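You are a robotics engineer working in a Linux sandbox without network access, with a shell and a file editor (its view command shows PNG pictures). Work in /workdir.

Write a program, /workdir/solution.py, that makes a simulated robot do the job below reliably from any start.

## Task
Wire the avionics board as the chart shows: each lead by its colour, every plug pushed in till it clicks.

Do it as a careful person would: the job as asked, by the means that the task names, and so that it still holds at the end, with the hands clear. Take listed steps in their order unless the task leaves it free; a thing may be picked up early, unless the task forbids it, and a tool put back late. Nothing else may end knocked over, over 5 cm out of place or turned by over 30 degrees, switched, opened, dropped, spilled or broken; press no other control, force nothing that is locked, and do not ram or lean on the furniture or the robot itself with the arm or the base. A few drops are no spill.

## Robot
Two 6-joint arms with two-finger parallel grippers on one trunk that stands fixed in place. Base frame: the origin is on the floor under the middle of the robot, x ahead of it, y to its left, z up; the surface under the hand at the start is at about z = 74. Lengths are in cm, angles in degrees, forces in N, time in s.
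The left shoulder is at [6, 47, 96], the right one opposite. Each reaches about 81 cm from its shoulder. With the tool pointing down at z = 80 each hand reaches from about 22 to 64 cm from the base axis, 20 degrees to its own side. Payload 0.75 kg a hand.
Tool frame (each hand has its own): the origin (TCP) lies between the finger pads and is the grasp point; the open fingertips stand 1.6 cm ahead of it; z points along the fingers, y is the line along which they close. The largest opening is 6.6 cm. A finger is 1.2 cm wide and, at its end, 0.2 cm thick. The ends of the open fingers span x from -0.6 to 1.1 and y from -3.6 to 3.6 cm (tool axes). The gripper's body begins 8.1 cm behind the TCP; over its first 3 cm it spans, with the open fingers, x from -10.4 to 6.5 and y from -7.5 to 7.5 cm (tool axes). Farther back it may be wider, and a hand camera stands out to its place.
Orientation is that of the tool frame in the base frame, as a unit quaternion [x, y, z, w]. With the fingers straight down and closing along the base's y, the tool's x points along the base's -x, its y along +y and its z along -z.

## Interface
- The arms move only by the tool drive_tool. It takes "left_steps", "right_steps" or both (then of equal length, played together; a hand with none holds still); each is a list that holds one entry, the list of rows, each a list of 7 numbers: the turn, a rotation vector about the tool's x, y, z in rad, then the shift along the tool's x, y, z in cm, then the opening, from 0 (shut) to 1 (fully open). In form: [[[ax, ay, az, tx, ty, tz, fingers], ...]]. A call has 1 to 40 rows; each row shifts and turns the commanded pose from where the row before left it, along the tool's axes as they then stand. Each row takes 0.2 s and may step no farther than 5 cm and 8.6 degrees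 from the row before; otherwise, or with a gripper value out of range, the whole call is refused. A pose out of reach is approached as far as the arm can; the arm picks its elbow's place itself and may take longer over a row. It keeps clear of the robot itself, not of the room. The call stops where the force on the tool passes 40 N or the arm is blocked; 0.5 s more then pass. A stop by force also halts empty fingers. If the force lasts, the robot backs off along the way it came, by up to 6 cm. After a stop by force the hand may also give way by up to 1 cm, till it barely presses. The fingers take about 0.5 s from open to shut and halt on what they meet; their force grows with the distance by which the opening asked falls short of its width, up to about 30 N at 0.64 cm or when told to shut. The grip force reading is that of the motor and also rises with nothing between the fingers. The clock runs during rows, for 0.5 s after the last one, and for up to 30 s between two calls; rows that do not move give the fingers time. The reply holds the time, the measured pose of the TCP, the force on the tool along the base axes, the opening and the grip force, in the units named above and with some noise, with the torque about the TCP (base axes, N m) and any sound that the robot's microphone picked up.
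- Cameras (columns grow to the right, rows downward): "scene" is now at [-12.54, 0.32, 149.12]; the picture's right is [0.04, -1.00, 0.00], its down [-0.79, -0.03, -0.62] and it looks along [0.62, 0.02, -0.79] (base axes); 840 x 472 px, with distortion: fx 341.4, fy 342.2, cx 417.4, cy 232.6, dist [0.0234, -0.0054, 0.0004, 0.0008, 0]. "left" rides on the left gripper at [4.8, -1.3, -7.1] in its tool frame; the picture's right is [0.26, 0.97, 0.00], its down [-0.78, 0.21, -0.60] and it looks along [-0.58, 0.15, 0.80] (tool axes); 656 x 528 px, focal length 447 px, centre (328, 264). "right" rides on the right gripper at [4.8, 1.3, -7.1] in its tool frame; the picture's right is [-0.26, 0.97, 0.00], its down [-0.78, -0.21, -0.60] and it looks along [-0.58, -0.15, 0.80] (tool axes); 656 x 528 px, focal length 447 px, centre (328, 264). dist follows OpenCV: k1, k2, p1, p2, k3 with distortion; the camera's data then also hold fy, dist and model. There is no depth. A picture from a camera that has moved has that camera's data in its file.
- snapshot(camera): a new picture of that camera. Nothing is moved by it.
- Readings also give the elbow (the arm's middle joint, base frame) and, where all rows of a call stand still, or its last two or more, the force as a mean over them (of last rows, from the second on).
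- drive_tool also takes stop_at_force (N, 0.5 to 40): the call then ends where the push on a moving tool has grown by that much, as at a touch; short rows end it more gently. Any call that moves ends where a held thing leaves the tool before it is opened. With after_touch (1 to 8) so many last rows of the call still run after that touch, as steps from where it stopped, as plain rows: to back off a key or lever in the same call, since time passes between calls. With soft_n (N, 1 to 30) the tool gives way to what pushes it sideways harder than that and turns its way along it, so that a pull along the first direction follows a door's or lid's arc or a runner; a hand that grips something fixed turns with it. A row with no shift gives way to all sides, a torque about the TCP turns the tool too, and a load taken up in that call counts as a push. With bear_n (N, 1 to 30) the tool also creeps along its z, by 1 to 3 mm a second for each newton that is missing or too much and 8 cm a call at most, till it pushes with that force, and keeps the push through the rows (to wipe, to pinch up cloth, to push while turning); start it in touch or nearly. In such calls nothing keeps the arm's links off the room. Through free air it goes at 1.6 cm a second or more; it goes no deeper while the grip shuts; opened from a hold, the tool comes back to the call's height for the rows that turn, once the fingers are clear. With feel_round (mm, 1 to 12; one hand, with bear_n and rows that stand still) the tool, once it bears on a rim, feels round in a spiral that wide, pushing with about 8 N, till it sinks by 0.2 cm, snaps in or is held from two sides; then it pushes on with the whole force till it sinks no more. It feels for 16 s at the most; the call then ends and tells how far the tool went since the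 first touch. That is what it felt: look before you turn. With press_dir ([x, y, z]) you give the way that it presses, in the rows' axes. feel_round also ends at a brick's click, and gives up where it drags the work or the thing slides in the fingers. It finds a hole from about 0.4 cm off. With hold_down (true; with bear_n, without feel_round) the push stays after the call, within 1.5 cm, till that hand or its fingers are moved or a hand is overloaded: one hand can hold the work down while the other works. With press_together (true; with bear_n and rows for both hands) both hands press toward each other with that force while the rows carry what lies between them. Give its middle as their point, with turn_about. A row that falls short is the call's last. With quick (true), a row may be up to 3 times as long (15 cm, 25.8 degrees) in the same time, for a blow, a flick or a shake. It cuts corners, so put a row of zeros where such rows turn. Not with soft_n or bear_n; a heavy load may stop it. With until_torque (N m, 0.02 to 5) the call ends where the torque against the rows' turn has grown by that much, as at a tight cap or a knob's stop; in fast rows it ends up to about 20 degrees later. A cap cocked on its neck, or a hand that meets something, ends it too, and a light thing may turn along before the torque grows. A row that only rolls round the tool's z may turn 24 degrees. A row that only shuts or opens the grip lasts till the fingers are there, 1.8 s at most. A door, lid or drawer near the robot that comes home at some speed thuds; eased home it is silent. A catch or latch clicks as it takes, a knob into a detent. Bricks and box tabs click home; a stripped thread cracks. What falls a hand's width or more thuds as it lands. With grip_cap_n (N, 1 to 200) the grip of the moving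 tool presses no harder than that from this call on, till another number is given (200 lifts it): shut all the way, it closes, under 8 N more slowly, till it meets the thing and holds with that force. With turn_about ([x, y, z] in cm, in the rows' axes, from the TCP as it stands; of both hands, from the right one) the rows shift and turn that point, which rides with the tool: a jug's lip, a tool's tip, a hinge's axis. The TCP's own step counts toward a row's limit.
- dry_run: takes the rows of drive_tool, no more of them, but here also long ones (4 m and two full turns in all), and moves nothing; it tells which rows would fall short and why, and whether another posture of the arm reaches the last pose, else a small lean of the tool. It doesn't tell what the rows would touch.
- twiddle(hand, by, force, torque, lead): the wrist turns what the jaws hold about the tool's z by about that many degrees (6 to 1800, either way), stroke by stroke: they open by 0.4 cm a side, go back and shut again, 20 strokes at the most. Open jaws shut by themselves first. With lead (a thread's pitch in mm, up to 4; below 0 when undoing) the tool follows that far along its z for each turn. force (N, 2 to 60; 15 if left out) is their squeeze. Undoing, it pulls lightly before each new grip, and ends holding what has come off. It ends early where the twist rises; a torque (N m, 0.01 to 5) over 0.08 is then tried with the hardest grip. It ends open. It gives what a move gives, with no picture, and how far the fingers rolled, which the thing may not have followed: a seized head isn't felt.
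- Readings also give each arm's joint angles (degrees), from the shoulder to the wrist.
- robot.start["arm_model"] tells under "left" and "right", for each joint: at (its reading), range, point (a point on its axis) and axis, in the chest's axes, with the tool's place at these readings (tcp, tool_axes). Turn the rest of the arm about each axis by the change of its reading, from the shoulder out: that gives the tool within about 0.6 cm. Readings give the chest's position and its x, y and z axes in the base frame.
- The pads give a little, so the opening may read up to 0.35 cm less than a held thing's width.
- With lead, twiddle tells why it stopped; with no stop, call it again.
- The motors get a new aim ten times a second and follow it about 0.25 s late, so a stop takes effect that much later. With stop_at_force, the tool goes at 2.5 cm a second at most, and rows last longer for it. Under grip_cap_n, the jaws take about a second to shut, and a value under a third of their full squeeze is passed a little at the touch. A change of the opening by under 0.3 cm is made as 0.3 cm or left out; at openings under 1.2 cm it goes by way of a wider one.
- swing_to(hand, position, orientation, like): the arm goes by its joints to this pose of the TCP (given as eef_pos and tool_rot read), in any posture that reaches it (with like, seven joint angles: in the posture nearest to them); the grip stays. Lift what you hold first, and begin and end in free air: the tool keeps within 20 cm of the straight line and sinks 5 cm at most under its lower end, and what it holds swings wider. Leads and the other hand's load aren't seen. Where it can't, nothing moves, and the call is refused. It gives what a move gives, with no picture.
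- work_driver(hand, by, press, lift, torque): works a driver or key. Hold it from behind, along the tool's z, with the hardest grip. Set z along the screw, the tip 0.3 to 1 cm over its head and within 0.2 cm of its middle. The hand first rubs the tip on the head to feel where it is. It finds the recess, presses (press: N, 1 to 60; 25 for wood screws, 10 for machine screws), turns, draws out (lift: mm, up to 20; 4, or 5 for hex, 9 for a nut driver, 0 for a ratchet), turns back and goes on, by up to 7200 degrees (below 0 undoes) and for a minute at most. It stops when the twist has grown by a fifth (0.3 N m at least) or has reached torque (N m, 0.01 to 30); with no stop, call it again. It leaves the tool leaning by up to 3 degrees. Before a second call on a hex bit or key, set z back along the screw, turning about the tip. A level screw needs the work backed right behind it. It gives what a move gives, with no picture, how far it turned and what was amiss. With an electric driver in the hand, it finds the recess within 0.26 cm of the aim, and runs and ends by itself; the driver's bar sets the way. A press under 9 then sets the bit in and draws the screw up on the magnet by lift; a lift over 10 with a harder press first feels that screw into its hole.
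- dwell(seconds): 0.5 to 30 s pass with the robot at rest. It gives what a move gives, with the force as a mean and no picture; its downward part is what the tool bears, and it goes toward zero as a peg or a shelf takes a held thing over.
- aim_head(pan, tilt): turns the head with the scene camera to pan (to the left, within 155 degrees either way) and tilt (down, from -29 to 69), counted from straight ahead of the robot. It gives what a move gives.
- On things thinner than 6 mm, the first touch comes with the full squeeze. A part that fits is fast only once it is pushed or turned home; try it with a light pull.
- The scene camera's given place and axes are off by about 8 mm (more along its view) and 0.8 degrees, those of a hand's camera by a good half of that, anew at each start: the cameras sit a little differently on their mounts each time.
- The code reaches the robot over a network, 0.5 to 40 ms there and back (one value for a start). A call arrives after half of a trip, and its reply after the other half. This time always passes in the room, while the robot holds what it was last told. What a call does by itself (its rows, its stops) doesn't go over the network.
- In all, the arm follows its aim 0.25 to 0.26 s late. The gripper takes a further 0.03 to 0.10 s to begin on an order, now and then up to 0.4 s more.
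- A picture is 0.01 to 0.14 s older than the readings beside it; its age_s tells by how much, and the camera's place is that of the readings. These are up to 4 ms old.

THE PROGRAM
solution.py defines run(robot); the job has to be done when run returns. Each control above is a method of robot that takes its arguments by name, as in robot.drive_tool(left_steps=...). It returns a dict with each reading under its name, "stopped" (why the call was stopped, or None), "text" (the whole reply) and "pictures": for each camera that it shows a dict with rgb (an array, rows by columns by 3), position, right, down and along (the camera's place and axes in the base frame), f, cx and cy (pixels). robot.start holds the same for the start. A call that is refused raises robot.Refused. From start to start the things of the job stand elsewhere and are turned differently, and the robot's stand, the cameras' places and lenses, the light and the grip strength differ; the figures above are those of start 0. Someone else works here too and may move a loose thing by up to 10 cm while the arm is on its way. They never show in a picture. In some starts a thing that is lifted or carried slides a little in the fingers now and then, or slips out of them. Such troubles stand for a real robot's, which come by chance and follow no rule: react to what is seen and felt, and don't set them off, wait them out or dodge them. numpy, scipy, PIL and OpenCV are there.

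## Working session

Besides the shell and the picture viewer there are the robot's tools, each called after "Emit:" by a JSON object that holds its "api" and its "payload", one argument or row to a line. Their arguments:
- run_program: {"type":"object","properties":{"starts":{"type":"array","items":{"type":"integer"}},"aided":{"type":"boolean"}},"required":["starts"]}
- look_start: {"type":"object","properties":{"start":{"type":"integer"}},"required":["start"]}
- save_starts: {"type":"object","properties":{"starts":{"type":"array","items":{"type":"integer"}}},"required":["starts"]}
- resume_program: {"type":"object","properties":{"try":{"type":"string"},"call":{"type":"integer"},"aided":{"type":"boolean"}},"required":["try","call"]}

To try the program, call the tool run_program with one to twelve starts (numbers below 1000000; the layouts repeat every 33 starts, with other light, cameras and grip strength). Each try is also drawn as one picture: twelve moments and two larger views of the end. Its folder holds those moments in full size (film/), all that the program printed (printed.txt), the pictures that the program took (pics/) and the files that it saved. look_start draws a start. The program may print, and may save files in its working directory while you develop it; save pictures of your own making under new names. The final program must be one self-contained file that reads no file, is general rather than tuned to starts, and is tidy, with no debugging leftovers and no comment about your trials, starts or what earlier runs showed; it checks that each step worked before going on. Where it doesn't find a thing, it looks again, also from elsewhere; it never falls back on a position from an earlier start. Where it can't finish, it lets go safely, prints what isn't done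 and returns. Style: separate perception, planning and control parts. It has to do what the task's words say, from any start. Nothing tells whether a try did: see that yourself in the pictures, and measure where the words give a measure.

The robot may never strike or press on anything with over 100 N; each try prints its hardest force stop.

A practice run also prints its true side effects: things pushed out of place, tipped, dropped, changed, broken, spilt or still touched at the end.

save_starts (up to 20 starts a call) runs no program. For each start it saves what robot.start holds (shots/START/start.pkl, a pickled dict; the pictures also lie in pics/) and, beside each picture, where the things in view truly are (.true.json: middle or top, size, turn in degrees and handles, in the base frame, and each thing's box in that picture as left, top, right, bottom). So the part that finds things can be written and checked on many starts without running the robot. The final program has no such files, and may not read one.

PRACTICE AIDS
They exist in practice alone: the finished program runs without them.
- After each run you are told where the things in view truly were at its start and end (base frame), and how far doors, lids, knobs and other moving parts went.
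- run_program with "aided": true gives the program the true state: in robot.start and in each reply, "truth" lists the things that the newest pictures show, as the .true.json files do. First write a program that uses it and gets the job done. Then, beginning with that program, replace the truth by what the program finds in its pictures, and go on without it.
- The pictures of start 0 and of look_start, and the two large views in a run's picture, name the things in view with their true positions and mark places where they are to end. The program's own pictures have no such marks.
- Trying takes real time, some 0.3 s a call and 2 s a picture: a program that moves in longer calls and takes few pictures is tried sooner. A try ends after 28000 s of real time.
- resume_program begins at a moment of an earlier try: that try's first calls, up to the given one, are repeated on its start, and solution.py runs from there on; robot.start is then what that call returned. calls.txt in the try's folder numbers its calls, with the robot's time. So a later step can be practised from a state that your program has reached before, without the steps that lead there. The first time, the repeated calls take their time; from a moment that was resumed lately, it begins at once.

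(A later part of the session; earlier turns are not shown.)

```bash
cd /workdir && cat src/f_planning.py; cat dbg.py; cat pinch.py; cat full.py; cat t83.py
```

```text
# =============================================================================
# Planning: where the hands may be, and how they get there
# =============================================================================

PINCH = np.array([0.2, 0, 0.9])
TIPWARD = np.array([0, 0, 0.15])
PLUG_GRIP = np.array([0, 0, -1.5])
CORD_GRIP = CORD_END - [0, 0, 2.5]
SLANT, CORD_SLANT = 50, 75
TIP_BALLS, FINGER_BALLS = 12, 32
CORD_ARCH = 1.5


def grip_pose(point, slant, across=False):
    """A plug's pose in the tool's frame, pinched at a point, with its pin slanting from the fingers towards the camera."""
    axes = rotation([0, np.radians(slant), 0]) @ rotation([0, 0, np.pi / 2 * across])
    return pose(axes, PINCH) @ pose(None, -point)


def upright(place, azimuth):
    """Pose of a plug that points down, with its width across the azimuth."""
    return pose(tool_axes(azimuth, 0), place)


def hanging_from(cord_end, direction, length):
    """Where the middle of a plug comes to rest on a length of cord that leaves its hold in a direction."""
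    bend = angle_between(direction, -UP) / 180
    aside = unit(direction * [1, 1, 0]) * 4.1 * bend ** 2
    return cord_end + aside - UP * (length - 4.2 * bend ** 2 + MIDDLE[2] - CORD_END[2])


@dataclass
class Stance:
    """A hand's true pose with the arm's joint angles, the balls that it fills, and how awkward it is."""
    side: str
    tool: np.ndarray
    q: np.ndarray
    balls: np.ndarray
    cost: float


def cheapest(options, key=first):
    """The option of the least cost, or None if none is possible."""
    best = min(options, key=key, default=None)
    return None if best is None or key(best) == np.inf else best


def best_stance(stances):
    return cheapest(stances, lambda stance: stance.cost)


def gap_between(balls, others):
    if not len(balls) or not len(others):
        return np.inf
    apart = np.linalg.norm(balls[:, None, :3] - others[None, :, :3], axis=2)
    return (apart - balls[:, 3:] - others[:, 3]).min()


def hand_gap(balls, others):
    """Clearance between two hands. Finger and finger are granted more, since they have to meet at a plug."""
    return min(gap_between(balls[:FINGER_BALLS], others[:FINGER_BALLS]) + 1.3,
               gap_between(balls[FINGER_BALLS:], others), gap_between(balls[:FINGER_BALLS], others[FINGER_BALLS:]))


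def crowding(gap, least, plenty):
    """Cost of a clearance: none from plenty on, and endless under the least."""
    lack = max(0.0, (plenty - gap) / (plenty - least))
    return np.inf if lack > 1 else 10 * lack ** 2 + 20 * lack ** 10


class MouthSearch:
    """Where a socket's mouth may lie beside the aim, along the camera's line of sight and across it."""
    CATCH, HEIGHT_PER_DEPTH = 0.13, -0.6

    def __init__(self, azimuth, doubt):
        self.axes = np.array([heading(azimuth), heading(azimuth + 90)])
        self.places = np.array(list(product(np.linspace(-0.6, 0.6, 25), repeat=2)))
        self.odds, self.touched = (1 + np.sum((self.places / doubt) ** 2, 1) / 5) ** -3.5, False

    def caught(self, places):
        """The chance that a pin set down at each of these places slips into a mouth at each place."""
        return np.exp(-(np.linalg.norm(places[..., None, :] - self.places, axis=-1) / self.CATCH) ** 3)

    def best(self):
        return self.places[np.argmax(self.caught(self.places) @ self.odds)] @ self.axes

    def missed(self, offset):
        """Takes in where the pin came to stand. A top that is higher than it looked is also nearer to the camera."""
        self.odds *= 1 - 0.85 * self.caught(self.axes @ offset)
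        if not self.touched:
            self.odds *= 0.2 + np.exp(-((offset[2] - self.HEIGHT_PER_DEPTH * self.places[:, 0]) / 0.1) ** 2)
        self.touched = True


class Planner:
    """Knows what stands in the room, and rates poses and ways of the hands.

    Up to whim is added to each cost at random, so that a step that has failed is next tried in another way.
    """
    STAND = ((-20, 0, 70), (40, 70, 15))

    def __init__(self, calibration, wall_y):
        self.calibration, self.chains, self.wall_y = calibration, calibration.chains, wall_y
        self.seated = {}
        self.whim, self.dice = 0.0, np.random.default_rng(0)
        depth = SOCKET_HEIGHT / 2
        modules = [((*middle, -depth), (*size, depth)) for middle, size, _ in MODULES]
        others = [((0, 0, -SOCKET_HEIGHT), (*PLATE_HALF, SOCKET_HEIGHT - PLATE_DEPTH)),
                  ((10.3, 0, 0), (1.2, PLATE_HALF[1], 4.2)), ((29, 0, 0), (10, 24, 30)), ((0, 0, -SOCKET_HEIGHT - 50), (200, 200, 50))]
        self.boxes = np.array(modules + others)

    @property
    def table_z(self):
        return self.calibration.board()[2, 3] - SOCKET_HEIGHT

    def free_sockets(self):
        return [name for name in SOCKETS if name not in self.seated]

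    def plug_balls(self, seated):
        """The plugs in these sockets with the first bit of their cords."""
        return np.array([(*self.calibration.socket(name) + height * UP, radius) for name, plug in seated.items()
                         for height, radius in ((0.9, plug.width / 2), (2.0, plug.width / 2), (3.1, 0.35), (4.0, 0.1))]).reshape(-1, 4)

    def room_gap(self, balls):
        """Least clearance between the balls and what is fixed in the room."""
        def to_boxes(points, boxes):
            beyond = np.abs(points[:, None] - boxes[:, 0]) - boxes[:, 1]
            return (np.linalg.norm(np.maximum(beyond, 0), axis=2) + np.minimum(beyond.max(2), 0)).min(1)

        on_board = to_boxes(carry(inverse(self.calibration.board()), balls[:, :3]), self.boxes)
        nearest = np.minimum.reduce([on_board, to_boxes(balls[:, :3], np.array([self.STAND])), balls[:, 1] - self.wall_y - 1.5])
        return (nearest - balls[:, 3]).min()

    def balls(self, side, tool, q, gap):
        local = gripper_balls(side, gap)
        points = self.chains[side].links(q)[1]
        forearm = [(*points[4] + share * (points[2] - points[4]), 3.5) for share in (0.17, 0.34, 0.5, 0.75, 1)]
        return np.vstack([np.column_stack([carry(tool, local[:, :3]), local[:, 3]]), forearm])

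    @staticmethod
    def strain(q):
        """Cost of a posture that nears a joint's stop, the straight elbow or the straight wrist."""
        _, shoulder, elbow, twist, bend, roll = np.degrees(q)
        return (crowding(shoulder, -28, -10) + crowding(-shoulder, -65, -56) + crowding(elbow, 30, 52)
                + crowding(-elbow, -165, -145) + crowding(-abs(twist), -160, -110) + crowding(bend, 12, 28)
                + crowding(-bend, -120, -108) + crowding(-abs(roll), -167, -145))

    def stance(self, side, tool, gap, others=(), seated=None):
        """Rates a hand's pose among the room, the seated plugs and other stances; the fingertips may touch the room.

        A hand that points back to its own side costs more, for it winds the cord round its fingers on the way there.
        """
        q = self.chains[side].posture(tool)
        cost = np.inf if q is None else self.strain(q)
        if cost == np.inf:
            return Stance(side, tool, q, np.zeros((0, 4)), cost)
        balls = self.balls(side, tool, q, gap)
        cost += crowding(self.room_gap(balls[TIP_BALLS:]), 0.1, 1.5)
        cost += crowding(gap_between(balls, self.plug_balls(self.seated if seated is None else seated)), -0.4, 1.2)
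        cost += max((crowding(hand_gap(balls, other.balls), 1.5, 5) for other in others), default=0)
        cost += 25 * ramp(tool[1, 2] * OUTWARD[side], 0.45, 0.75)
        return Stance(side, tool, q, balls, cost + self.whim * self.dice.random())

    def route(self, starts, goals, gaps, tether, detours):
        """Legs that take the hands from their readings to the goals' with room to spare, or None.

        A leg is a goal for each hand that moves and the height of its arch. tether(tools) tells by how much
        the lead in hand would be overstretched. The detours are readings to go by if no direct way is free.
        """
        plugs = np.vstack([self.plug_balls(self.seated) + [0, 0, rise, 0] for rise in (0, CORD_ARCH)])

        def room(postures):
            tools = {side: self.calibration.tool(side, postures[side]) for side in SIDES}
            balls = {side: self.balls(side, tools[side], postures[side], gaps[side]) for side in SIDES}
            fixed = min(min(self.room_gap(balls[side]), gap_between(balls[side], plugs)) for side in goals)
            return np.array([fixed, gap_between(*balls.values()), -tether(tools)])

        def shortfall(postures, legs, bearable):
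            postures, worst = dict(postures), 0.0
            for ends, lift in legs:
                shares = np.linspace(0, 1, 16)[1:]
                paths = {side: self.chains[side].between(postures[side], ends[side], shares, lift) for side in ends}
                for k in range(len(shares)):
                    postures.update({side: path[k] for side, path in paths.items()})
                    worst = max(worst, (wanted - room(postures)).max())
                    if worst >= bearable:
                        return worst
            return worst

        def direct(postures, ends, bearable):
            orders = [[ends]] + [[{side: ends[side]} for side in order] for order in permutations(ends) if len(ends) > 1]
            best = (bearable, None)
            for lift, order in product((0, 4, 8, 14), orders):
                legs = [(part, lift) for part in order]
                best = min(best, (shortfall(postures, legs, best[0]), legs), key=first)
                if best[0] <= 0:
                    break
            return best

        wanted = np.minimum.reduce([[2.5, 3.0, 0.0], room(starts), room({**starts, **goals})]) - 0.3
        best = direct(starts, goals, 1.2)
        for via in detours:
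            if best[0] < 0.5:
                break
            there = direct(starts, via, best[0])
            onward = direct({**starts, **via}, goals, best[0]) if there[1] else there
            if onward[1]:
                best = (max(there[0], onward[0]), there[1] + onward[1])
        return best[1]

# ---- debugging hooks (development only)
import pickle, time, traceback
np.set_printoptions(precision=2, suppress=True, linewidth=200)
LOG = []; D = {'n': 0, 't': 0, 'truth': None, 'calls': 0}; OUT = open('dbg.txt', 'w')
_print = print; T0 = time.time()
def say(*a): _print('%5.0f c%d' % (D['t'], D['calls']), *a, file=OUT, flush=True)
def print(*a): say('!!', *a)
class Spy:
    def __init__(s, robot): s._r = robot; s.start = robot.start; s.Refused = robot.Refused
    def __getattr__(s, name):
        f = getattr(s._r, name)
        def call(**kw):
            if time.time() - T0 > D.get('limit', 6000): raise TimeoutError('real time is up')
            r = f(**kw); D['calls'] += 1; D['t'] = r.get('t', D['t'])
            if name == 'snapshot':
                D['n'] += 1; D['truth'] = r.get('truth'); p = r['pictures'][kw['camera']]
                D['meta'] = {k: v for k, v in p.items() if k != 'rgb'}; D['cam'] = kw['camera']
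            else:
                ex = [l for l in r['text'].split('\n') if l and not l.startswith(("stops so far", 't:', 'left_', 'right_', 'chest', 'head ', 'left joints', 'right joints'))]
                if ex: say('>>', ' | '.join(ex)[:230])
                LOG.append(('call', D['calls'], name, {k: v for k, v in r.items() if k not in ('pictures', 'truth', 'text')}))
            return r
        return call
_read = Arm.read
def read(s, reply):
    c, q0, dr = s.commanded, s.q, s.driven.copy(); _read(s, reply)
    if c is not None: LOG.append(('arm', D['calls'], s.side, dict(cmd=c, q0=q0, q=s.q, after=s.commanded, driven=dr, pressing=s.pressing, w=s.wrench, J=s.chain.jacobian(s.q)[1])))
Arm.read = read
_look = Hands.look
def look(s, side):
    p = _look(s, side); p.n = D['n']; p.truth = D['truth']; p.call = D['calls']
    LOG.append(('look', D['n'], dict(side=side, call=D['calls'], meta=D['meta'], pose=p.pose, gains=s.gains[side], mount=s.calibration.mount(side), gap=s.arms[side].gap, q=s.arms[side].q, truth=D['truth'], board=s.calibration.board(), tool=s.tool(side))))
    return p
Hands.look = look
def true_plug(p, lead, middle):
    ts = [t for t in (p.truth or []) if t['name'] == lead.colour + ' plug']
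    return min(ts, key=lambda t: np.linalg.norm(np.array(t['centre']) - middle), default=None)
_find = find_plug
def find_plug(p, lead, expected, *a):
    s = _find(p, lead, expected, *a); LOG.append(('find', p.n, lead.colour, (expected.pose, expected.covariance), s and (s.pose, s.covariance, s.mark), a))
    if s is None: say('  pic', p.n, 'NO', lead.colour, 'expected', expected.middle); return s
    c = carry(s.pose, (lead.plug.tip + CORD_END) / 2); t = true_plug(p, lead, c)
    say('  pic', p.n, 'mark %.2f' % s.mark, 'at', s.middle, 'moved', s.middle - expected.middle, 'tilt %.0f' % angle_between(s.pose[:3, 2], -UP),
        '' if lead.plug.round else 'roll %.0f' % np.degrees(twist_between(expected.pose, s.pose)[5]), *(('err', c - t['centre'], t['tilt']) if t else ()))
    return s
_lying = lying_plugs
def lying_plugs(p, lead, z):
    f = _lying(p, lead, z)
    for s in f: LOG.append(('find', p.n, lead.colour, (s.pose, s.covariance), (s.pose, s.covariance, s.mark)))
    if f: say('  pic', p.n, 'lying', *[(s.middle[:2].round(1).tolist(), round(azimuth_of(s.pose[:3, 2])), round(s.mark, 2), round(float(clutter(p, lead, s)), 2)) for s in f])
    return f
_observe = Calibration.observe
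def observe(s, side, q, p, names, spots, least):
    before = inverse(s.tool(side, q)) @ s.board(); n = _observe(s, side, q, p, names, spots, least)
    at = [*SOCKETS[names[0]], 0] if len(names) == 1 else [0, 0, 0]
    if least < 5 or n < 5: say('  pic', p.n, side, 'sockets', n, 'shift', s.tool(side, q)[:3, :3] @ (carry(inverse(s.tool(side, q)) @ s.board(), at) - carry(before, at)))
    return n
Calibration.observe = observe
_mouth = find_mouth
def find_mouth(p, plug, E):
    m = _mouth(p, plug, E); LOG.append(('mouth', p.n, E, m))
    if m is None: say('  pic', p.n, 'NO mouth')
    return m
_close = Skills.close_on
def close_on(s, side, hold):
    try: _close(s, side, hold)
    finally: say('  closed', side, s.arms[side].gap, 'grip', carry(hold.grip, CORD_GRIP if hold.by_cord else PLUG_GRIP), 'slant %.0f' % angle_between(hold.grip[:3, 2], UP), 'az %.0f' % azimuth_of(s.hands.tool(side)[:3, 2]), 'across' * bool(hold.across))
Skills.close_on = close_on
_measure = Skills.measure_hold
def measure_hold(s, side, p, *a):
    ok = _measure(s, side, p, *a); g = s.holds[side].grip; say('  hold', side, ok, carry(g, PLUG_GRIP), 'slant %.0f' % angle_between(g[:3, 2], UP), 'gap', s.arms[side].gap); return ok
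Skills.measure_hold = measure_hold
_settle = Hands.settle
def settle(s, side, tool, point, *a):
    c = D['calls']; _settle(s, side, tool, point, *a); LOG.append(('settle', D['calls'] - c, carry(s.tool(side), point) - carry(tool, point)))
    if a and a[0] < .18: say('  settled', D['calls'] - c, carry(s.tool(side), point) - carry(tool, point), 'az %.0f' % azimuth_of(tool[:3, 2]), 'q', np.degrees(s.arms[side].q).round())
Hands.settle = settle
_press = Hands.press
def press(s, side, tool, point, newtons, *a):
    def tip(): return min((carry(s.tool(side), point) - s.calibration.socket(n) for n in SOCKETS), key=np.linalg.norm)
    b = tip()
    try: _press(s, side, tool, point, newtons, *a)
    finally: say('  press', np.round(newtons), 'tip', tip(), 'F', s.arms[side].wrench[:3].round(), 'gap', s.arms[side].gap)
Hands.press = press
def trace(name):
    f = getattr(Job, name)
    def g(s, *a):
        say(name.upper(), s.lead and s.lead.colour, *[x for x in a if isinstance(x, (str, int))], *['cord' if x.by_cord else 'across' if x.across else 'plug' for x in a if isinstance(x, Hold)]); r = f(s, *a)
        if name == 'plan': say('  plan %.1f' % r.cost, r.side, r.socket, {k: 'cord' * h.by_cord + ('across' if h.across else 'plug' * (not h.by_cord)) for k, h in r.holds.items()})
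        return r
    setattr(Job, name, g)
for name in ('take_from_table', 'pass_loose_plug', 'take_hanging', 'look_over', 'release_end', 'plug_in', 'plan', 'recover', 'lay_down', 'unplug'):
    if hasattr(Job, name): trace(name)
_wire = Job.wire
def wire(s, lead):
    _wire(s, lead); say('RESULT', s.lead.colour, not s.open_sockets()); scene(s)
Job.wire = wire
def dump(k=None, name='log.pkl'):
    st = k and dict(state=k.calibration.state, cov=k.calibration.covariance, mounts=k.calibration.mounts, gains=k.hands.gains, wall=k.planner and k.planner.wall_y)
    pickle.dump((LOG, st), open(name, 'wb'))
def scene(k): k.hands.snapshot('scene'); say('  pic', D['n'], 'scene')
def overview(k):
    for side in SIDES[1:]:
        k.arms[side].opening = 1.0
        k.travel({side: k.viewing(side, k.calibration.board()[:3, 3] + 3 * UP, tool_axes(-20 * OUTWARD[side], 15), 32, 10)}); say('  pic', k.hands.look(side).n, 'overview'); k.rest(side)
_meeting = Skills.meeting
def meeting(s, holder, wanted):
    high, low = _meeting(s, holder, wanted)
    for a in s.anchors():
        say('  meet from anchor', (low[:3, 3] - a).round(), 'taker az %.0f' % azimuth_of(low[:3, 2]), 'holder az %.0f' % azimuth_of(high[:3, 2]), 'rel %.0f' % ((azimuth_of(a - low[:3, 3]) - azimuth_of(low[:3, 2]) + 180) % 360 - 180))
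    return high, low
Skills.meeting = meeting
_clear = clear_grip
def clear_grip(p, lead, s):
    r = _clear(p, lead, s)
    if r[2]: say('  clear grip', r, clutter(p, lead, s), clutter(p, lead, s, *r[:2]))
    return r
_rise = seated_rise
def seated_rise(p, lead, home):
    r = _rise(p, lead, home); LOG.append(('rise', p.n, lead.colour, home, r))
    t = true_plug(p, lead, home[:3, 3] + UP)
    say('  RISE pic', p.n, lead.colour, '%.3f' % r, 'true', t and t['centre']); return r
for name in ('brush_over', 'pull_out'): trace(name)
def run(robot):
    k = Job(Spy(robot)); t0 = time.time(); LEADS = {l.colour: l for l in CHART}
    try:
        k.get_ready(); say('board', k.calibration.state[:4], 'wall', k.planner.wall_y)
        for c in ('yellow', 'orange'):
            if LEADS[c] in k.unfinished(): k.wire(LEADS[c])
        k.look_over()
        say('UNFINISHED', [l.colour for l in k.unfinished()])
    except Exception: say(traceback.format_exc())
    finally: dump(k); say('real', time.time() - t0)
def run(robot):
    k = Job(Spy(robot)); t0 = time.time()
    try:
        k.get_ready(); say('board', k.calibration.state[:4], 'wall', k.planner.wall_y)
        k.wire_all()
        say('UNFINISHED', [l.colour for l in k.unfinished()])
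    except Exception: say(traceback.format_exc())
    finally: dump(k); say('real', time.time() - t0)
exec(open('aims.py').read())
from multiprocessing import Pool
ALL=load('aims2.pkl')+load('aims2b.pkl'); LEADS={l.colour:l for l in CHART}
def one(run):
    R=Run(run); out=[]
    for a in ALL:
        if a['run']!=run: continue
        p=R.pic(a['pic']); S=a['plug'][:3,3]; side=unit(np.cross(S-p.pose[:3,3],UP))
        r=cord_under(p,LEADS[a['colour']].plug,a['plug'])
        X,Z=np.meshgrid(np.arange(-2.5,2.5,.03),np.arange(1.6,-3,-.03))
        px=p.project(S+X[...,None]*side+Z[...,None]*UP)
        out.append({**a,'crop':sample(p.rgb,px).clip(0,255).astype('u1'),'r':None if r is None else (r-azimuth_of(S-p.pose[:3,3])+180)%360-180})
    return out
if __name__=='__main__':
    with Pool(2) as P: out=sum(P.map(one,sorted({a['run'] for a in ALL})),[])
    pickle.dump(out,open('aims4.pkl','wb'))
    hit=[a for a in out if a['r'] is not None]; print(len(hit),len(out)); ims=[]
    for a in hit+[a for a in out if a['r'] is None and a['run'][:3]=='038' and a['socket']=='ELEVATOR']:
        im=a['crop'][:,:,::-1].copy()
        cv2.putText(im,f"{a['run'][:3]}_{a['run'][9:]} {a['socket'][:5]} {a['pic']}",(2,12),0,.42,(0,255,255),1)
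        cv2.putText(im,'-' if a['r'] is None else '%.0f'%a['r'],(2,28),0,.5,(0,0,255),2); ims.append(im)
    grid(ims,10)
```

```bash
cd /workdir && diff src_v10/h_skills.py src/h_skills.py; ls runs | tail -30; cat ed.py; cat sh.sh; cat t29.py; cat t82.py
```

```text
61a62
>         self.reseatings = dict.fromkeys(SOCKETS, 0)
304c305
<     def let_go(self, side):
---
>     def open_fingers(self, side):
306a308,310
> 
>     def let_go(self, side):
>         self.open_fingers(side)
522c526,528
<         working = best_stance(self.seatings(side, socket, self.holds[side].grip, self.planner.seated))
---
>         """Pushes the held plug home and lets go. One that then stands proud has trapped a cord, and is taken out again."""
>         hold = self.holds[side]
>         working = best_stance(self.seatings(side, socket, hold.grip, self.planner.seated))
525,527c531,541
<         self.go_to_work(working, self.holds[side], shifted(working.tool, 7 * UP))
<         self.push_home(side, socket, azimuth_of((working.tool @ self.holds[side].grip)[:3, 1]) - 90)
<         self.let_go(side)
---
>         self.go_to_work(working, hold, shifted(working.tool, 7 * UP))
>         azimuth = azimuth_of((working.tool @ hold.grip)[:3, 1]) - 90
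>         self.push_home(side, socket, azimuth)
>         self.open_fingers(side)
>         home = upright(self.calibration.socket(socket), azimuth)
>         rise = seated_rise(self.hands.look(side), self.lead, home)
>         if rise > MOST_RISE and self.reseatings[socket] < 2:
>             print(f"{self.lead.colour} lead: the plug stands {rise:.2f} cm proud of {socket}")
>             self.reseatings[socket] += 1
>             return self.pull_out(side, socket, hold, shifted(home, rise * UP) @ inverse(hold.grip))
>         self.back_off(side)
566c580
<         for doubt, brushing in ((1.0, None), (1.4, 0), (1.8, 90)):
---
>         for doubt, brushing in zip((1.0, 1.4, 1.8), (None, 0, 90, 45, 135)[self.reseatings[socket]:]):
586,592c600,610
<         """Draws the pin low along the mouth's edge, which pushes away a cord that lies on the socket."""
<         tip = carry(self.holds[side].grip, self.lead.plug.tip)
<         tools = [self.tool_for_tip(side, socket, azimuth, along * heading(bearing) + 0.5 * heading(bearing + 90) + height * UP)
<                  for along, height in ((-1.2, 1.5), (-1.2, 0.1), (1.3, 0.1), (0.8, 1.5))]
<         if all(self.planner.stance(side, tool, self.arms[side].gap).cost < np.inf for tool in tools):
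<             for tool in tools:
<                 self.hands.settle(side, tool, tip, 0.15, 2)
---
>         """Comes down beside the socket and draws the pin low along the mouth's edge, which pushes a cord out of the way."""
>         tip, other = carry(self.holds[side].grip, self.lead.plug.tip), self.stance_now(OTHER[side])
>         for run_up, top, way in product((2.4, 1.8, 1.2), (7, 4), (bearing, bearing + 180)):
>             tools = [self.tool_for_tip(side, socket, azimuth, along * heading(way) + aside * heading(way + 90) + height * UP)
>                      for along, aside, height in ((0, 0, top), (-run_up, 0.5, top), (-run_up, 0.5, 0.4), (-0.9, 0.5, 0.15),
>                                                   (1.3, 0.5, 0.15), (0.5, 0.3, 0.4))]
>             if all(self.planner.stance(side, tool, self.arms[side].gap, [other]).cost < np.inf for tool in tools):
>                 for tool in tools:
>                     self.hands.move(side, tool, speed=10)
>                     self.hands.settle(side, tool, tip, 0.25, 1)
>                 return
656c674,677
<         tool = shifted(working.tool, seen.middle - carry(working.tool @ hold.grip, MIDDLE))
---
>         self.pull_out(side, socket, hold, shifted(working.tool, seen.middle - carry(working.tool @ hold.grip, MIDDLE)))
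> 
>     def pull_out(self, side, socket, hold, tool):
>         """Shuts the fingers on a seated plug at this tool pose and pulls it out. One that sticks is pushed back."""
662a684
>                 self.hands.press(side, self.hands.tool(side), carry(hold.grip, self.lead.plug.tip), -20 * UP)
036_start1005
036_start10122
036_start11135
036_start12148
036_start2018
036_start3031
036_start4044
036_start5057
036_start6070
036_start7083
036_start8096
036_start9109
037_start170
037_start171
037_start172
037_start176
037_start181
037_start28
037_start4
037_start44
037_start8
037_start8096
038_start170
038_start172
038_start176
038_start181
038_start28
038_start44
038_start8
038_start8096
def sub(f, old, new):
    f='/workdir/'+f; s=open(f).read(); assert s.count(old)==1,(f,old,s.count(old)); open(f,'w').write(s.replace(old,new))
def between(f, a, b, new):
    f='/workdir/'+f; s=open(f).read(); i=s.index(a); j=s.index(b,i) if b else len(s); open(f,'w').write(s[:i]+new+s[j:])
#!/bin/bash
# sh.sh RUN START t0 t1 : log lines between two sim times
awk -v a=$3 -v b=$4 '$1>=a&&$1<=b' runs/$1_start$2/dbg.txt | grep -v '>> stops so far' | sed 's/  */ /g; s/ | stops so far.*//; s/\[ /[/g; s/ \]/]/g' | cut -c1-${5:-150}
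from dev import *
ims=[]
for a in sys.argv[3:]:
    st,ns=a.split(':'); r=Run('%s_start%s'%(sys.argv[1],st)+'/'*0) if 0 else None
    r=Run.__new__(Run); Run.__init__(r,'%s_start%s'%(sys.argv[1],st))
    for n in ns.split(','):
        im=r.show(int(n)); cv2.putText(im,'s'+st,(90,25),0,.9,(0,0,255),2); ims.append(im)
cols=int(sys.argv[2]); grid(ims,cols,min(1,1500/cols/656))
from dev import *
import re
def tips(name,c0,c1,pic,socket):
    R=Run(name); L=R.looks[pic]; side=L['side']; plug=[r for m,col,e,r in R.finds if m==pic and r][-1][0]
    d=load('shots/%d/start.pkl'%(int(name.split('start')[1])%33)); ch=Chain(d['arm_model'][side],pose(None,[0,0,96]))
    mouth=carry(L['board'],[*SOCKETS[socket],0]); tip=carry(plug,JACK.tip); F0=ch.forward(L['q']); local=carry(inverse(L['tool']),tip)
    for e in R.log:
        if e[0]=='arm' and e[2]==side and c0<=e[1]<=c1:
            T=L['tool']@inverse(F0)@ch.forward(e[3]['q']); print(e[1],carry(T,local)-mouth,e[3]['w'][:3].round())
tips(sys.argv[1],int(sys.argv[2]),int(sys.argv[3]),int(sys.argv[4]),sys.argv[5])
```

```bash
cd /workdir && for s in 44 8096 172 176; do echo == $s; grep -n "PLUG_IN\|RISE\|BRUSH\|PULL_OUT\|!!\|RESULT\|snap\|UNFIN" runs/038_start$s/dbg.txt | cut -c1-150 | sed 's/  */ /g'; done; python t83.py
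```

```text
== 44
23: 83 c60 PLUG_IN yellow right CH1
31: 96 c71 >> heard: snap
34: 98 c74 RISE pic 27 yellow -0.007 true [50.3, 0.8, 78.3]
36: 100 c76 RISE2 pic 28 -0.034
37: 104 c78 PLUG_IN yellow left AILERON
46: 118 c90 >> heard: snap
49: 120 c93 RISE pic 30 yellow -0.047 true [55.3, 11.0, 78.3]
51: 121 c95 RISE2 pic 31 -0.043
53: 125 c97 RESULT yellow True
76: 162 c124 PLUG_IN orange right CH3
84: 175 c133 >> heard: snap
87: 177 c136 RISE pic 44 orange -0.018 true [50.3, -5.6, 78.3]
89: 178 c138 RISE2 pic 45 -0.004
90: 183 c140 PLUG_IN orange left ELEVATOR
101: 196 c151 >> heard: snap
104: 198 c154 RISE pic 47 orange 0.172 true [55.3, 1.0, 78.5]
105: 198 c154 !! orange lead: the plug stands 0.17 cm proud of ELEVATOR
106: 198 c154 PULL_OUT orange left ELEVATOR plug
114: 207 c165 PLUG_IN orange left ELEVATOR
118: 208 c167 BRUSH_OVER orange left ELEVATOR
124: 224 c182 >> heard: snap
127: 226 c185 RISE pic 50 orange -0.030 true [55.3, 1.0, 78.3]
129: 227 c187 RISE2 pic 51 -0.046
131: 231 c189 RESULT orange True
135: 243 c199 UNFINISHED ['green', 'blue', 'white', 'purple', 'red', 'black']
== 8096
23: 78 c57 PLUG_IN yellow right CH1
31: 90 c66 >> heard: snap
34: 92 c69 RISE pic 27 yellow -0.017 true [50.3, 0.8, 78.3]
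36: 93 c71 RISE2 pic 28 -0.046
37: 97 c73 PLUG_IN yellow left AILERON
45: 110 c83 >> heard: snap
48: 112 c86 RISE pic 30 yellow 0.014 true [55.3, 11.0, 78.3]
50: 113 c88 RISE2 pic 31 -0.028
52: 117 c90 RESULT yellow True
75: 154 c117 PLUG_IN orange right CH3
82: 168 c126 >> heard: snap
85: 170 c129 RISE pic 44 orange -0.016 true [50.3, -5.6, 78.3]
87: 171 c131 RISE2 pic 45 -0.030
88: 175 c133 PLUG_IN orange left ELEVATOR
97: 188 c145 >> heard: snap
100: 190 c148 RISE pic 47 orange 0.257 true [55.3, 1.0, 78.5]
101: 190 c148 !! orange lead: the plug stands 0.26 cm proud of ELEVATOR
102: 190 c148 PULL_OUT orange left ELEVATOR plug
113: 201 c160 PLUG_IN orange left ELEVATOR
117: 204 c163 BRUSH_OVER orange left ELEVATOR
123: 222 c181 >> heard: snap
126: 224 c184 RISE pic 50 orange -0.031 true [55.3, 1.0, 78.3]
128: 225 c186 RISE2 pic 51 -0.085
130: 229 c188 RESULT orange True
134: 240 c197 UNFINISHED ['green', 'blue', 'white', 'purple', 'red', 'black']
== 172
23: 77 c57 PLUG_IN yellow right CH1
30: 88 c64 >> heard: snap
34: 91 c68 RISE pic 27 yellow 0.126 true [45.3, -4.2, 78.3]
36: 92 c70 RISE2 pic 28 0.175
37: 96 c72 PLUG_IN yellow left AILERON
45: 108 c80 >> heard: snap
48: 110 c83 RISE pic 30 yellow 0.076 true [50.3, 6.0, 78.3]
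50: 111 c85 RISE2 pic 31 0.035
52: 115 c87 RESULT yellow True
75: 150 c116 PLUG_IN orange right ELEVATOR
84: 163 c125 >> heard: snap
89: 168 c130 RISE pic 44 orange 0.301 true [50.3, -4.0, 78.4]
90: 168 c130 !! orange lead: the plug stands 0.30 cm proud of ELEVATOR
91: 168 c130 PULL_OUT orange right ELEVATOR plug
102: 178 c141 PLUG_IN orange right ELEVATOR
106: 181 c144 BRUSH_OVER orange right ELEVATOR
116: 202 c165 !! orange lead: the plug doesn't go into ELEVATOR
128: 214 c178 !! orange lead: the plug has shifted in the fingers
146: 234 c195 PLUG_IN orange right ELEVATOR
150: 243 c199 BRUSH_OVER orange right ELEVATOR
157: 262 c219 !! orange lead: the plug doesn't go into ELEVATOR
169: 274 c232 !! orange lead: the plug has shifted in the fingers
188: 297 c250 PLUG_IN orange right ELEVATOR
192: 306 c254 BRUSH_OVER orange right ELEVATOR
204: 336 c286 >> heard: snap
207: 338 c289 RISE pic 68 orange 0.036 true [50.3, -4.0, 78.3]
209: 340 c291 RISE2 pic 69 0.054
210: 344 c293 PLUG_IN orange left CH3
218: 356 c304 >> heard: snap
222: 359 c308 RISE pic 71 orange 0.081 true [45.3, -10.6, 78.3]
224: 360 c310 RISE2 pic 72 0.062
226: 365 c312 RESULT orange True
230: 376 c322 UNFINISHED ['green', 'blue', 'white', 'purple', 'red', 'black']
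== 176
24: 77 c58 PLUG_IN yellow right CH1
33: 91 c73 >> heard: snap
36: 93 c76 RISE pic 29 yellow 0.002 true [50.3, 0.8, 78.2]
38: 94 c78 RISE2 pic 30 -0.007
39: 99 c80 PLUG_IN yellow left AILERON
47: 110 c89 >> heard: snap
50: 112 c92 RISE pic 32 yellow -0.017 true [55.3, 11.0, 78.2]
52: 113 c94 RISE2 pic 33 -0.049
54: 117 c96 RESULT yellow True
78: 157 c127 PLUG_IN orange right CH3
87: 171 c137 >> heard: snap
90: 173 c140 RISE pic 47 orange -0.040 true [50.3, -5.6, 78.3]
92: 174 c142 RISE2 pic 48 -0.036
93: 178 c144 PLUG_IN orange left ELEVATOR
104: 191 c157 !! orange lead: the plug slides in the fingers
113: 201 c167 !! orange lead: the plug has shifted in the fingers
117: 207 c171 PULL_OUT orange right CH3 plug
143: 239 c202 PLUG_IN orange left ELEVATOR
156: 258 c218 >> heard: snap
159: 260 c221 RISE pic 59 orange 0.198 true [55.3, 1.0, 78.5]
160: 260 c221 !! orange lead: the plug stands 0.20 cm proud of ELEVATOR
161: 260 c221 PULL_OUT orange left ELEVATOR plug
174: 272 c235 PLUG_IN orange left ELEVATOR
178: 278 c238 BRUSH_OVER orange left ELEVATOR
188: 302 c262 !! orange lead: the plug slides in the fingers
198: 314 c276 BRUSH_OVER orange left ELEVATOR
209: 336 c298 !! orange lead: the plug slides in the fingers
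220: 350 c313 BRUSH_OVER orange left ELEVATOR
239: 380 c343 !! orange lead: the plug doesn't go into ELEVATOR
241: 384 c347 !! orange lead: no click from ELEVATOR
245: 384 c347 PLUG_IN orange left ELEVATOR
249: 387 c350 !! orange lead: the plug has shifted in the fingers
267: 411 c369 PLUG_IN orange left ELEVATOR
271: 416 c372 BRUSH_OVER orange left ELEVATOR
283: 439 c393 >> heard: snap | stopped in row 3 (left hand): the force on the tool passed its limit at 44 N (the readings are from after the stop); t
285: 439 c393 !! orange lead: a push was stopped: stopped in row 3 (left hand): the force on the tool passed its limit at 44 N (the readings are from
287: 440 c395 RISE pic 75 orange 0.210 true [55.3, 1.0, 78.5]
288: 440 c395 !! orange lead: the plug stands 0.21 cm proud of ELEVATOR
289: 440 c395 PULL_OUT orange left ELEVATOR plug
300: 450 c407 PLUG_IN orange left ELEVATOR
304: 454 c410 BRUSH_OVER orange left ELEVATOR
311: 473 c430 >> heard: snap
314: 475 c433 RISE pic 78 orange 0.211 true [55.3, 1.0, 78.5]
316: 476 c435 RISE2 pic 79 0.186
317: 480 c437 PLUG_IN orange right CH3
326: 494 c451 >> heard: snap
330: 497 c455 RISE pic 83 orange -0.052 true [50.3, -5.6, 78.3]
332: 498 c457 RISE2 pic 84 -0.034
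334: 503 c459 RESULT orange True
338: 514 c469 UNFINISHED ['green', 'blue', 'white', 'purple', 'red', 'black']
36 909
```

View /workdir/v/m.png

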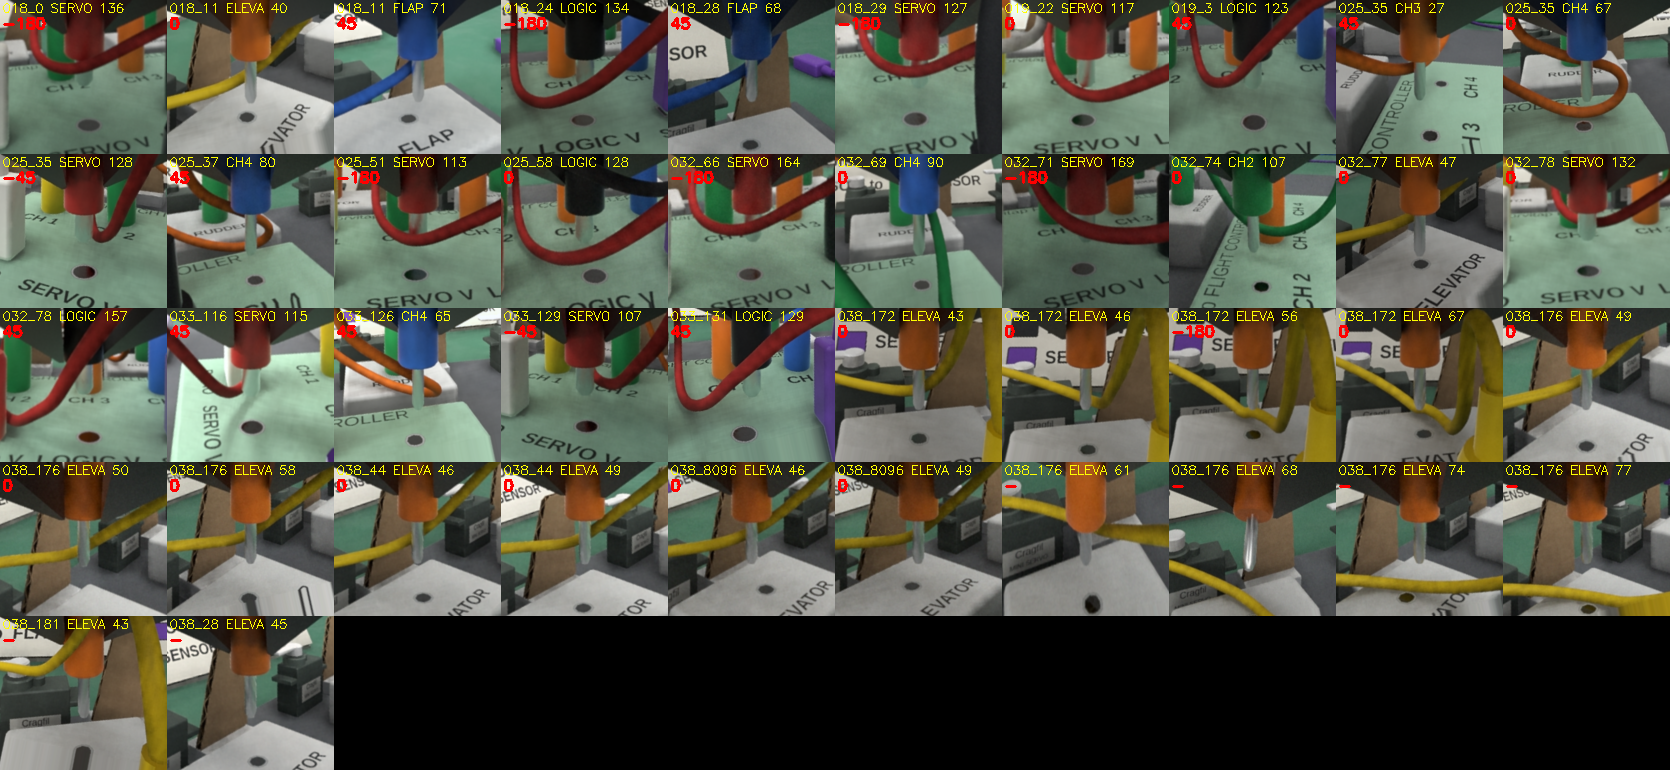

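```bash
cd /workdir && python t82.py 038_start44 165 180 49 ELEVATOR; echo; python t82.py 038_start8096 161 177 49 ELEVATOR; echo; python t82.py 038_start172 142 158 46 ELEVATOR; echo; python t82.py 038_start176 236 252 61 ELEVATOR
```

```text
166 [ 0.01 -0.13  1.34] [ 0. -0.  2.]
168 [-0.57  0.04  6.02] [ 4. -2. -2.]
169 [-0.37 -0.13  6.93] [ 3. -2. -2.]
170 [-0.66  1.87  7.71] [ 5. -3. -2.]
171 [-1.15  2.03  7.09] [ 0. -1.  0.]
172 [-0.5   2.34  0.83] [-4.  3.  2.]
173 [0.22 1.07 0.18] [-3.  1.  2.]
174 [ 1.11 -0.81  0.18] [-4.  4.  2.]
175 [ 0.64 -0.14  0.05] [ 5. -4. -3.]
176 [ 0.56 -0.05  0.14] [-0. -0. -4.]
177 [0.19 0.05 0.35] [ 5. -3. -4.]
178 [ 0.16  0.07 -0.03] [-2.  1.  6.]
179 [ 0.11  0.15 -0.7 ] [1. 1. 7.]
180 [ 0.14  0.11 -0.82] [-3.  3. 12.]

161 [-0.37 -0.28  5.97] [ 1. -1.  1.]
162 [-0.28  0.06  0.8 ] [-2.  2.  2.]
164 [-0.54 -0.1   6.48] [ 0. -2. -4.]
165 [-0.46  0.    6.57] [ 0. -0. -3.]
166 [-0.84  2.02  7.25] [ 5. -3. -2.]
167 [-0.98  2.2   6.96] [ 5. -4. -2.]
168 [-0.5   2.2   0.83] [-3.  3.  2.]
169 [-0.62  2.21  0.55] [-2.  2.  2.]
170 [-0.04  0.79  0.34] [-3.  3.  3.]
171 [0.23 0.98 0.46] [-2.  1.  1.]
172 [ 0.87 -0.82  0.06] [-5.  3.  2.]
173 [ 0.69 -0.3   0.13] [ 5. -4. -4.]
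174 [ 0.58 -0.29  0.31] [ 4. -4. -3.]
175 [0.18 0.11 0.25] [ 5. -3. -4.]
176 [0.07 0.01 0.34] [ 6. -3. -4.]
177 [ 0.05  0.09 -0.07] [-3.  1.  5.]

142 [-0.05  0.21  5.77] [ 4.  6. -2.]
143 [-0.05 -0.02  1.09] [-2. -2.  1.]
145 [-0.06 -0.11  6.55] [ 1.  1. -2.]
146 [0.02 0.21 7.09] [ 4.  6. -2.]
147 [-2.57  0.72  7.14] [ 5.  5. -2.]
148 [-2.37  0.38  7.21] [-2. -4.  1.]
149 [-2.23  0.69  0.68] [-2. -2.  2.]
150 [-2.38  0.48  0.28] [ 0.  1. -0.]
151 [-1.85  0.87 -0.12] [-10.  -9.   6.]
152 [-1.59  0.94 -0.14] [-10.  -8.   4.]
153 [ 2.34 -0.56 -0.02] [-2. -5.  2.]
154 [0.89 0.88 0.04] [ 3.  5. -3.]
155 [0.34 0.4  0.02] [ 3.  6. -4.]
156 [0.32 0.02 0.12] [ 2.  2. -4.]
157 [-0.04  0.03  0.11] [ 3.  6. -4.]
158 [-0.22  0.15 -0.3 ] [-1. -1.  5.]

236 [-0.72 -0.14  5.67] [-6.  7. -1.]
237 [0.29 0.09 1.03] [ 2. -1.  2.]
239 [-0.34 -0.09  6.56] [ 1. -1. -4.]
240 [-0.36 -0.09  6.89] [ 3. -2. -2.]
241 [-2.09  1.43  7.2 ] [ 7. -7. -1.]
242 [-2.23  1.55  6.87] [ 7. -6. -1.]
243 [-1.21  1.71  0.94] [ 0. -0.  1.]
244 [-1.19  1.9   0.57] [ 1. -0.  2.]
245 [-0.47  1.25  0.03] [-6.  5.  1.]
246 [-0.37  0.87  0.26] [-4.  4.  2.]
247 [ 1.51 -0.26  0.1 ] [-7.  6.  0.]
248 [ 0.84 -0.07  0.04] [ 9. -7. -2.]
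249 [ 0.44 -0.03  0.01] [ 8. -8. -3.]
250 [0.02 0.06 0.25] [ 7. -7. -3.]
251 [-0.08  0.22 -0.01] [-6.  5.  8.]
252 [-0.01  0.22 -0.02] [ 3. -3. 10.]
```

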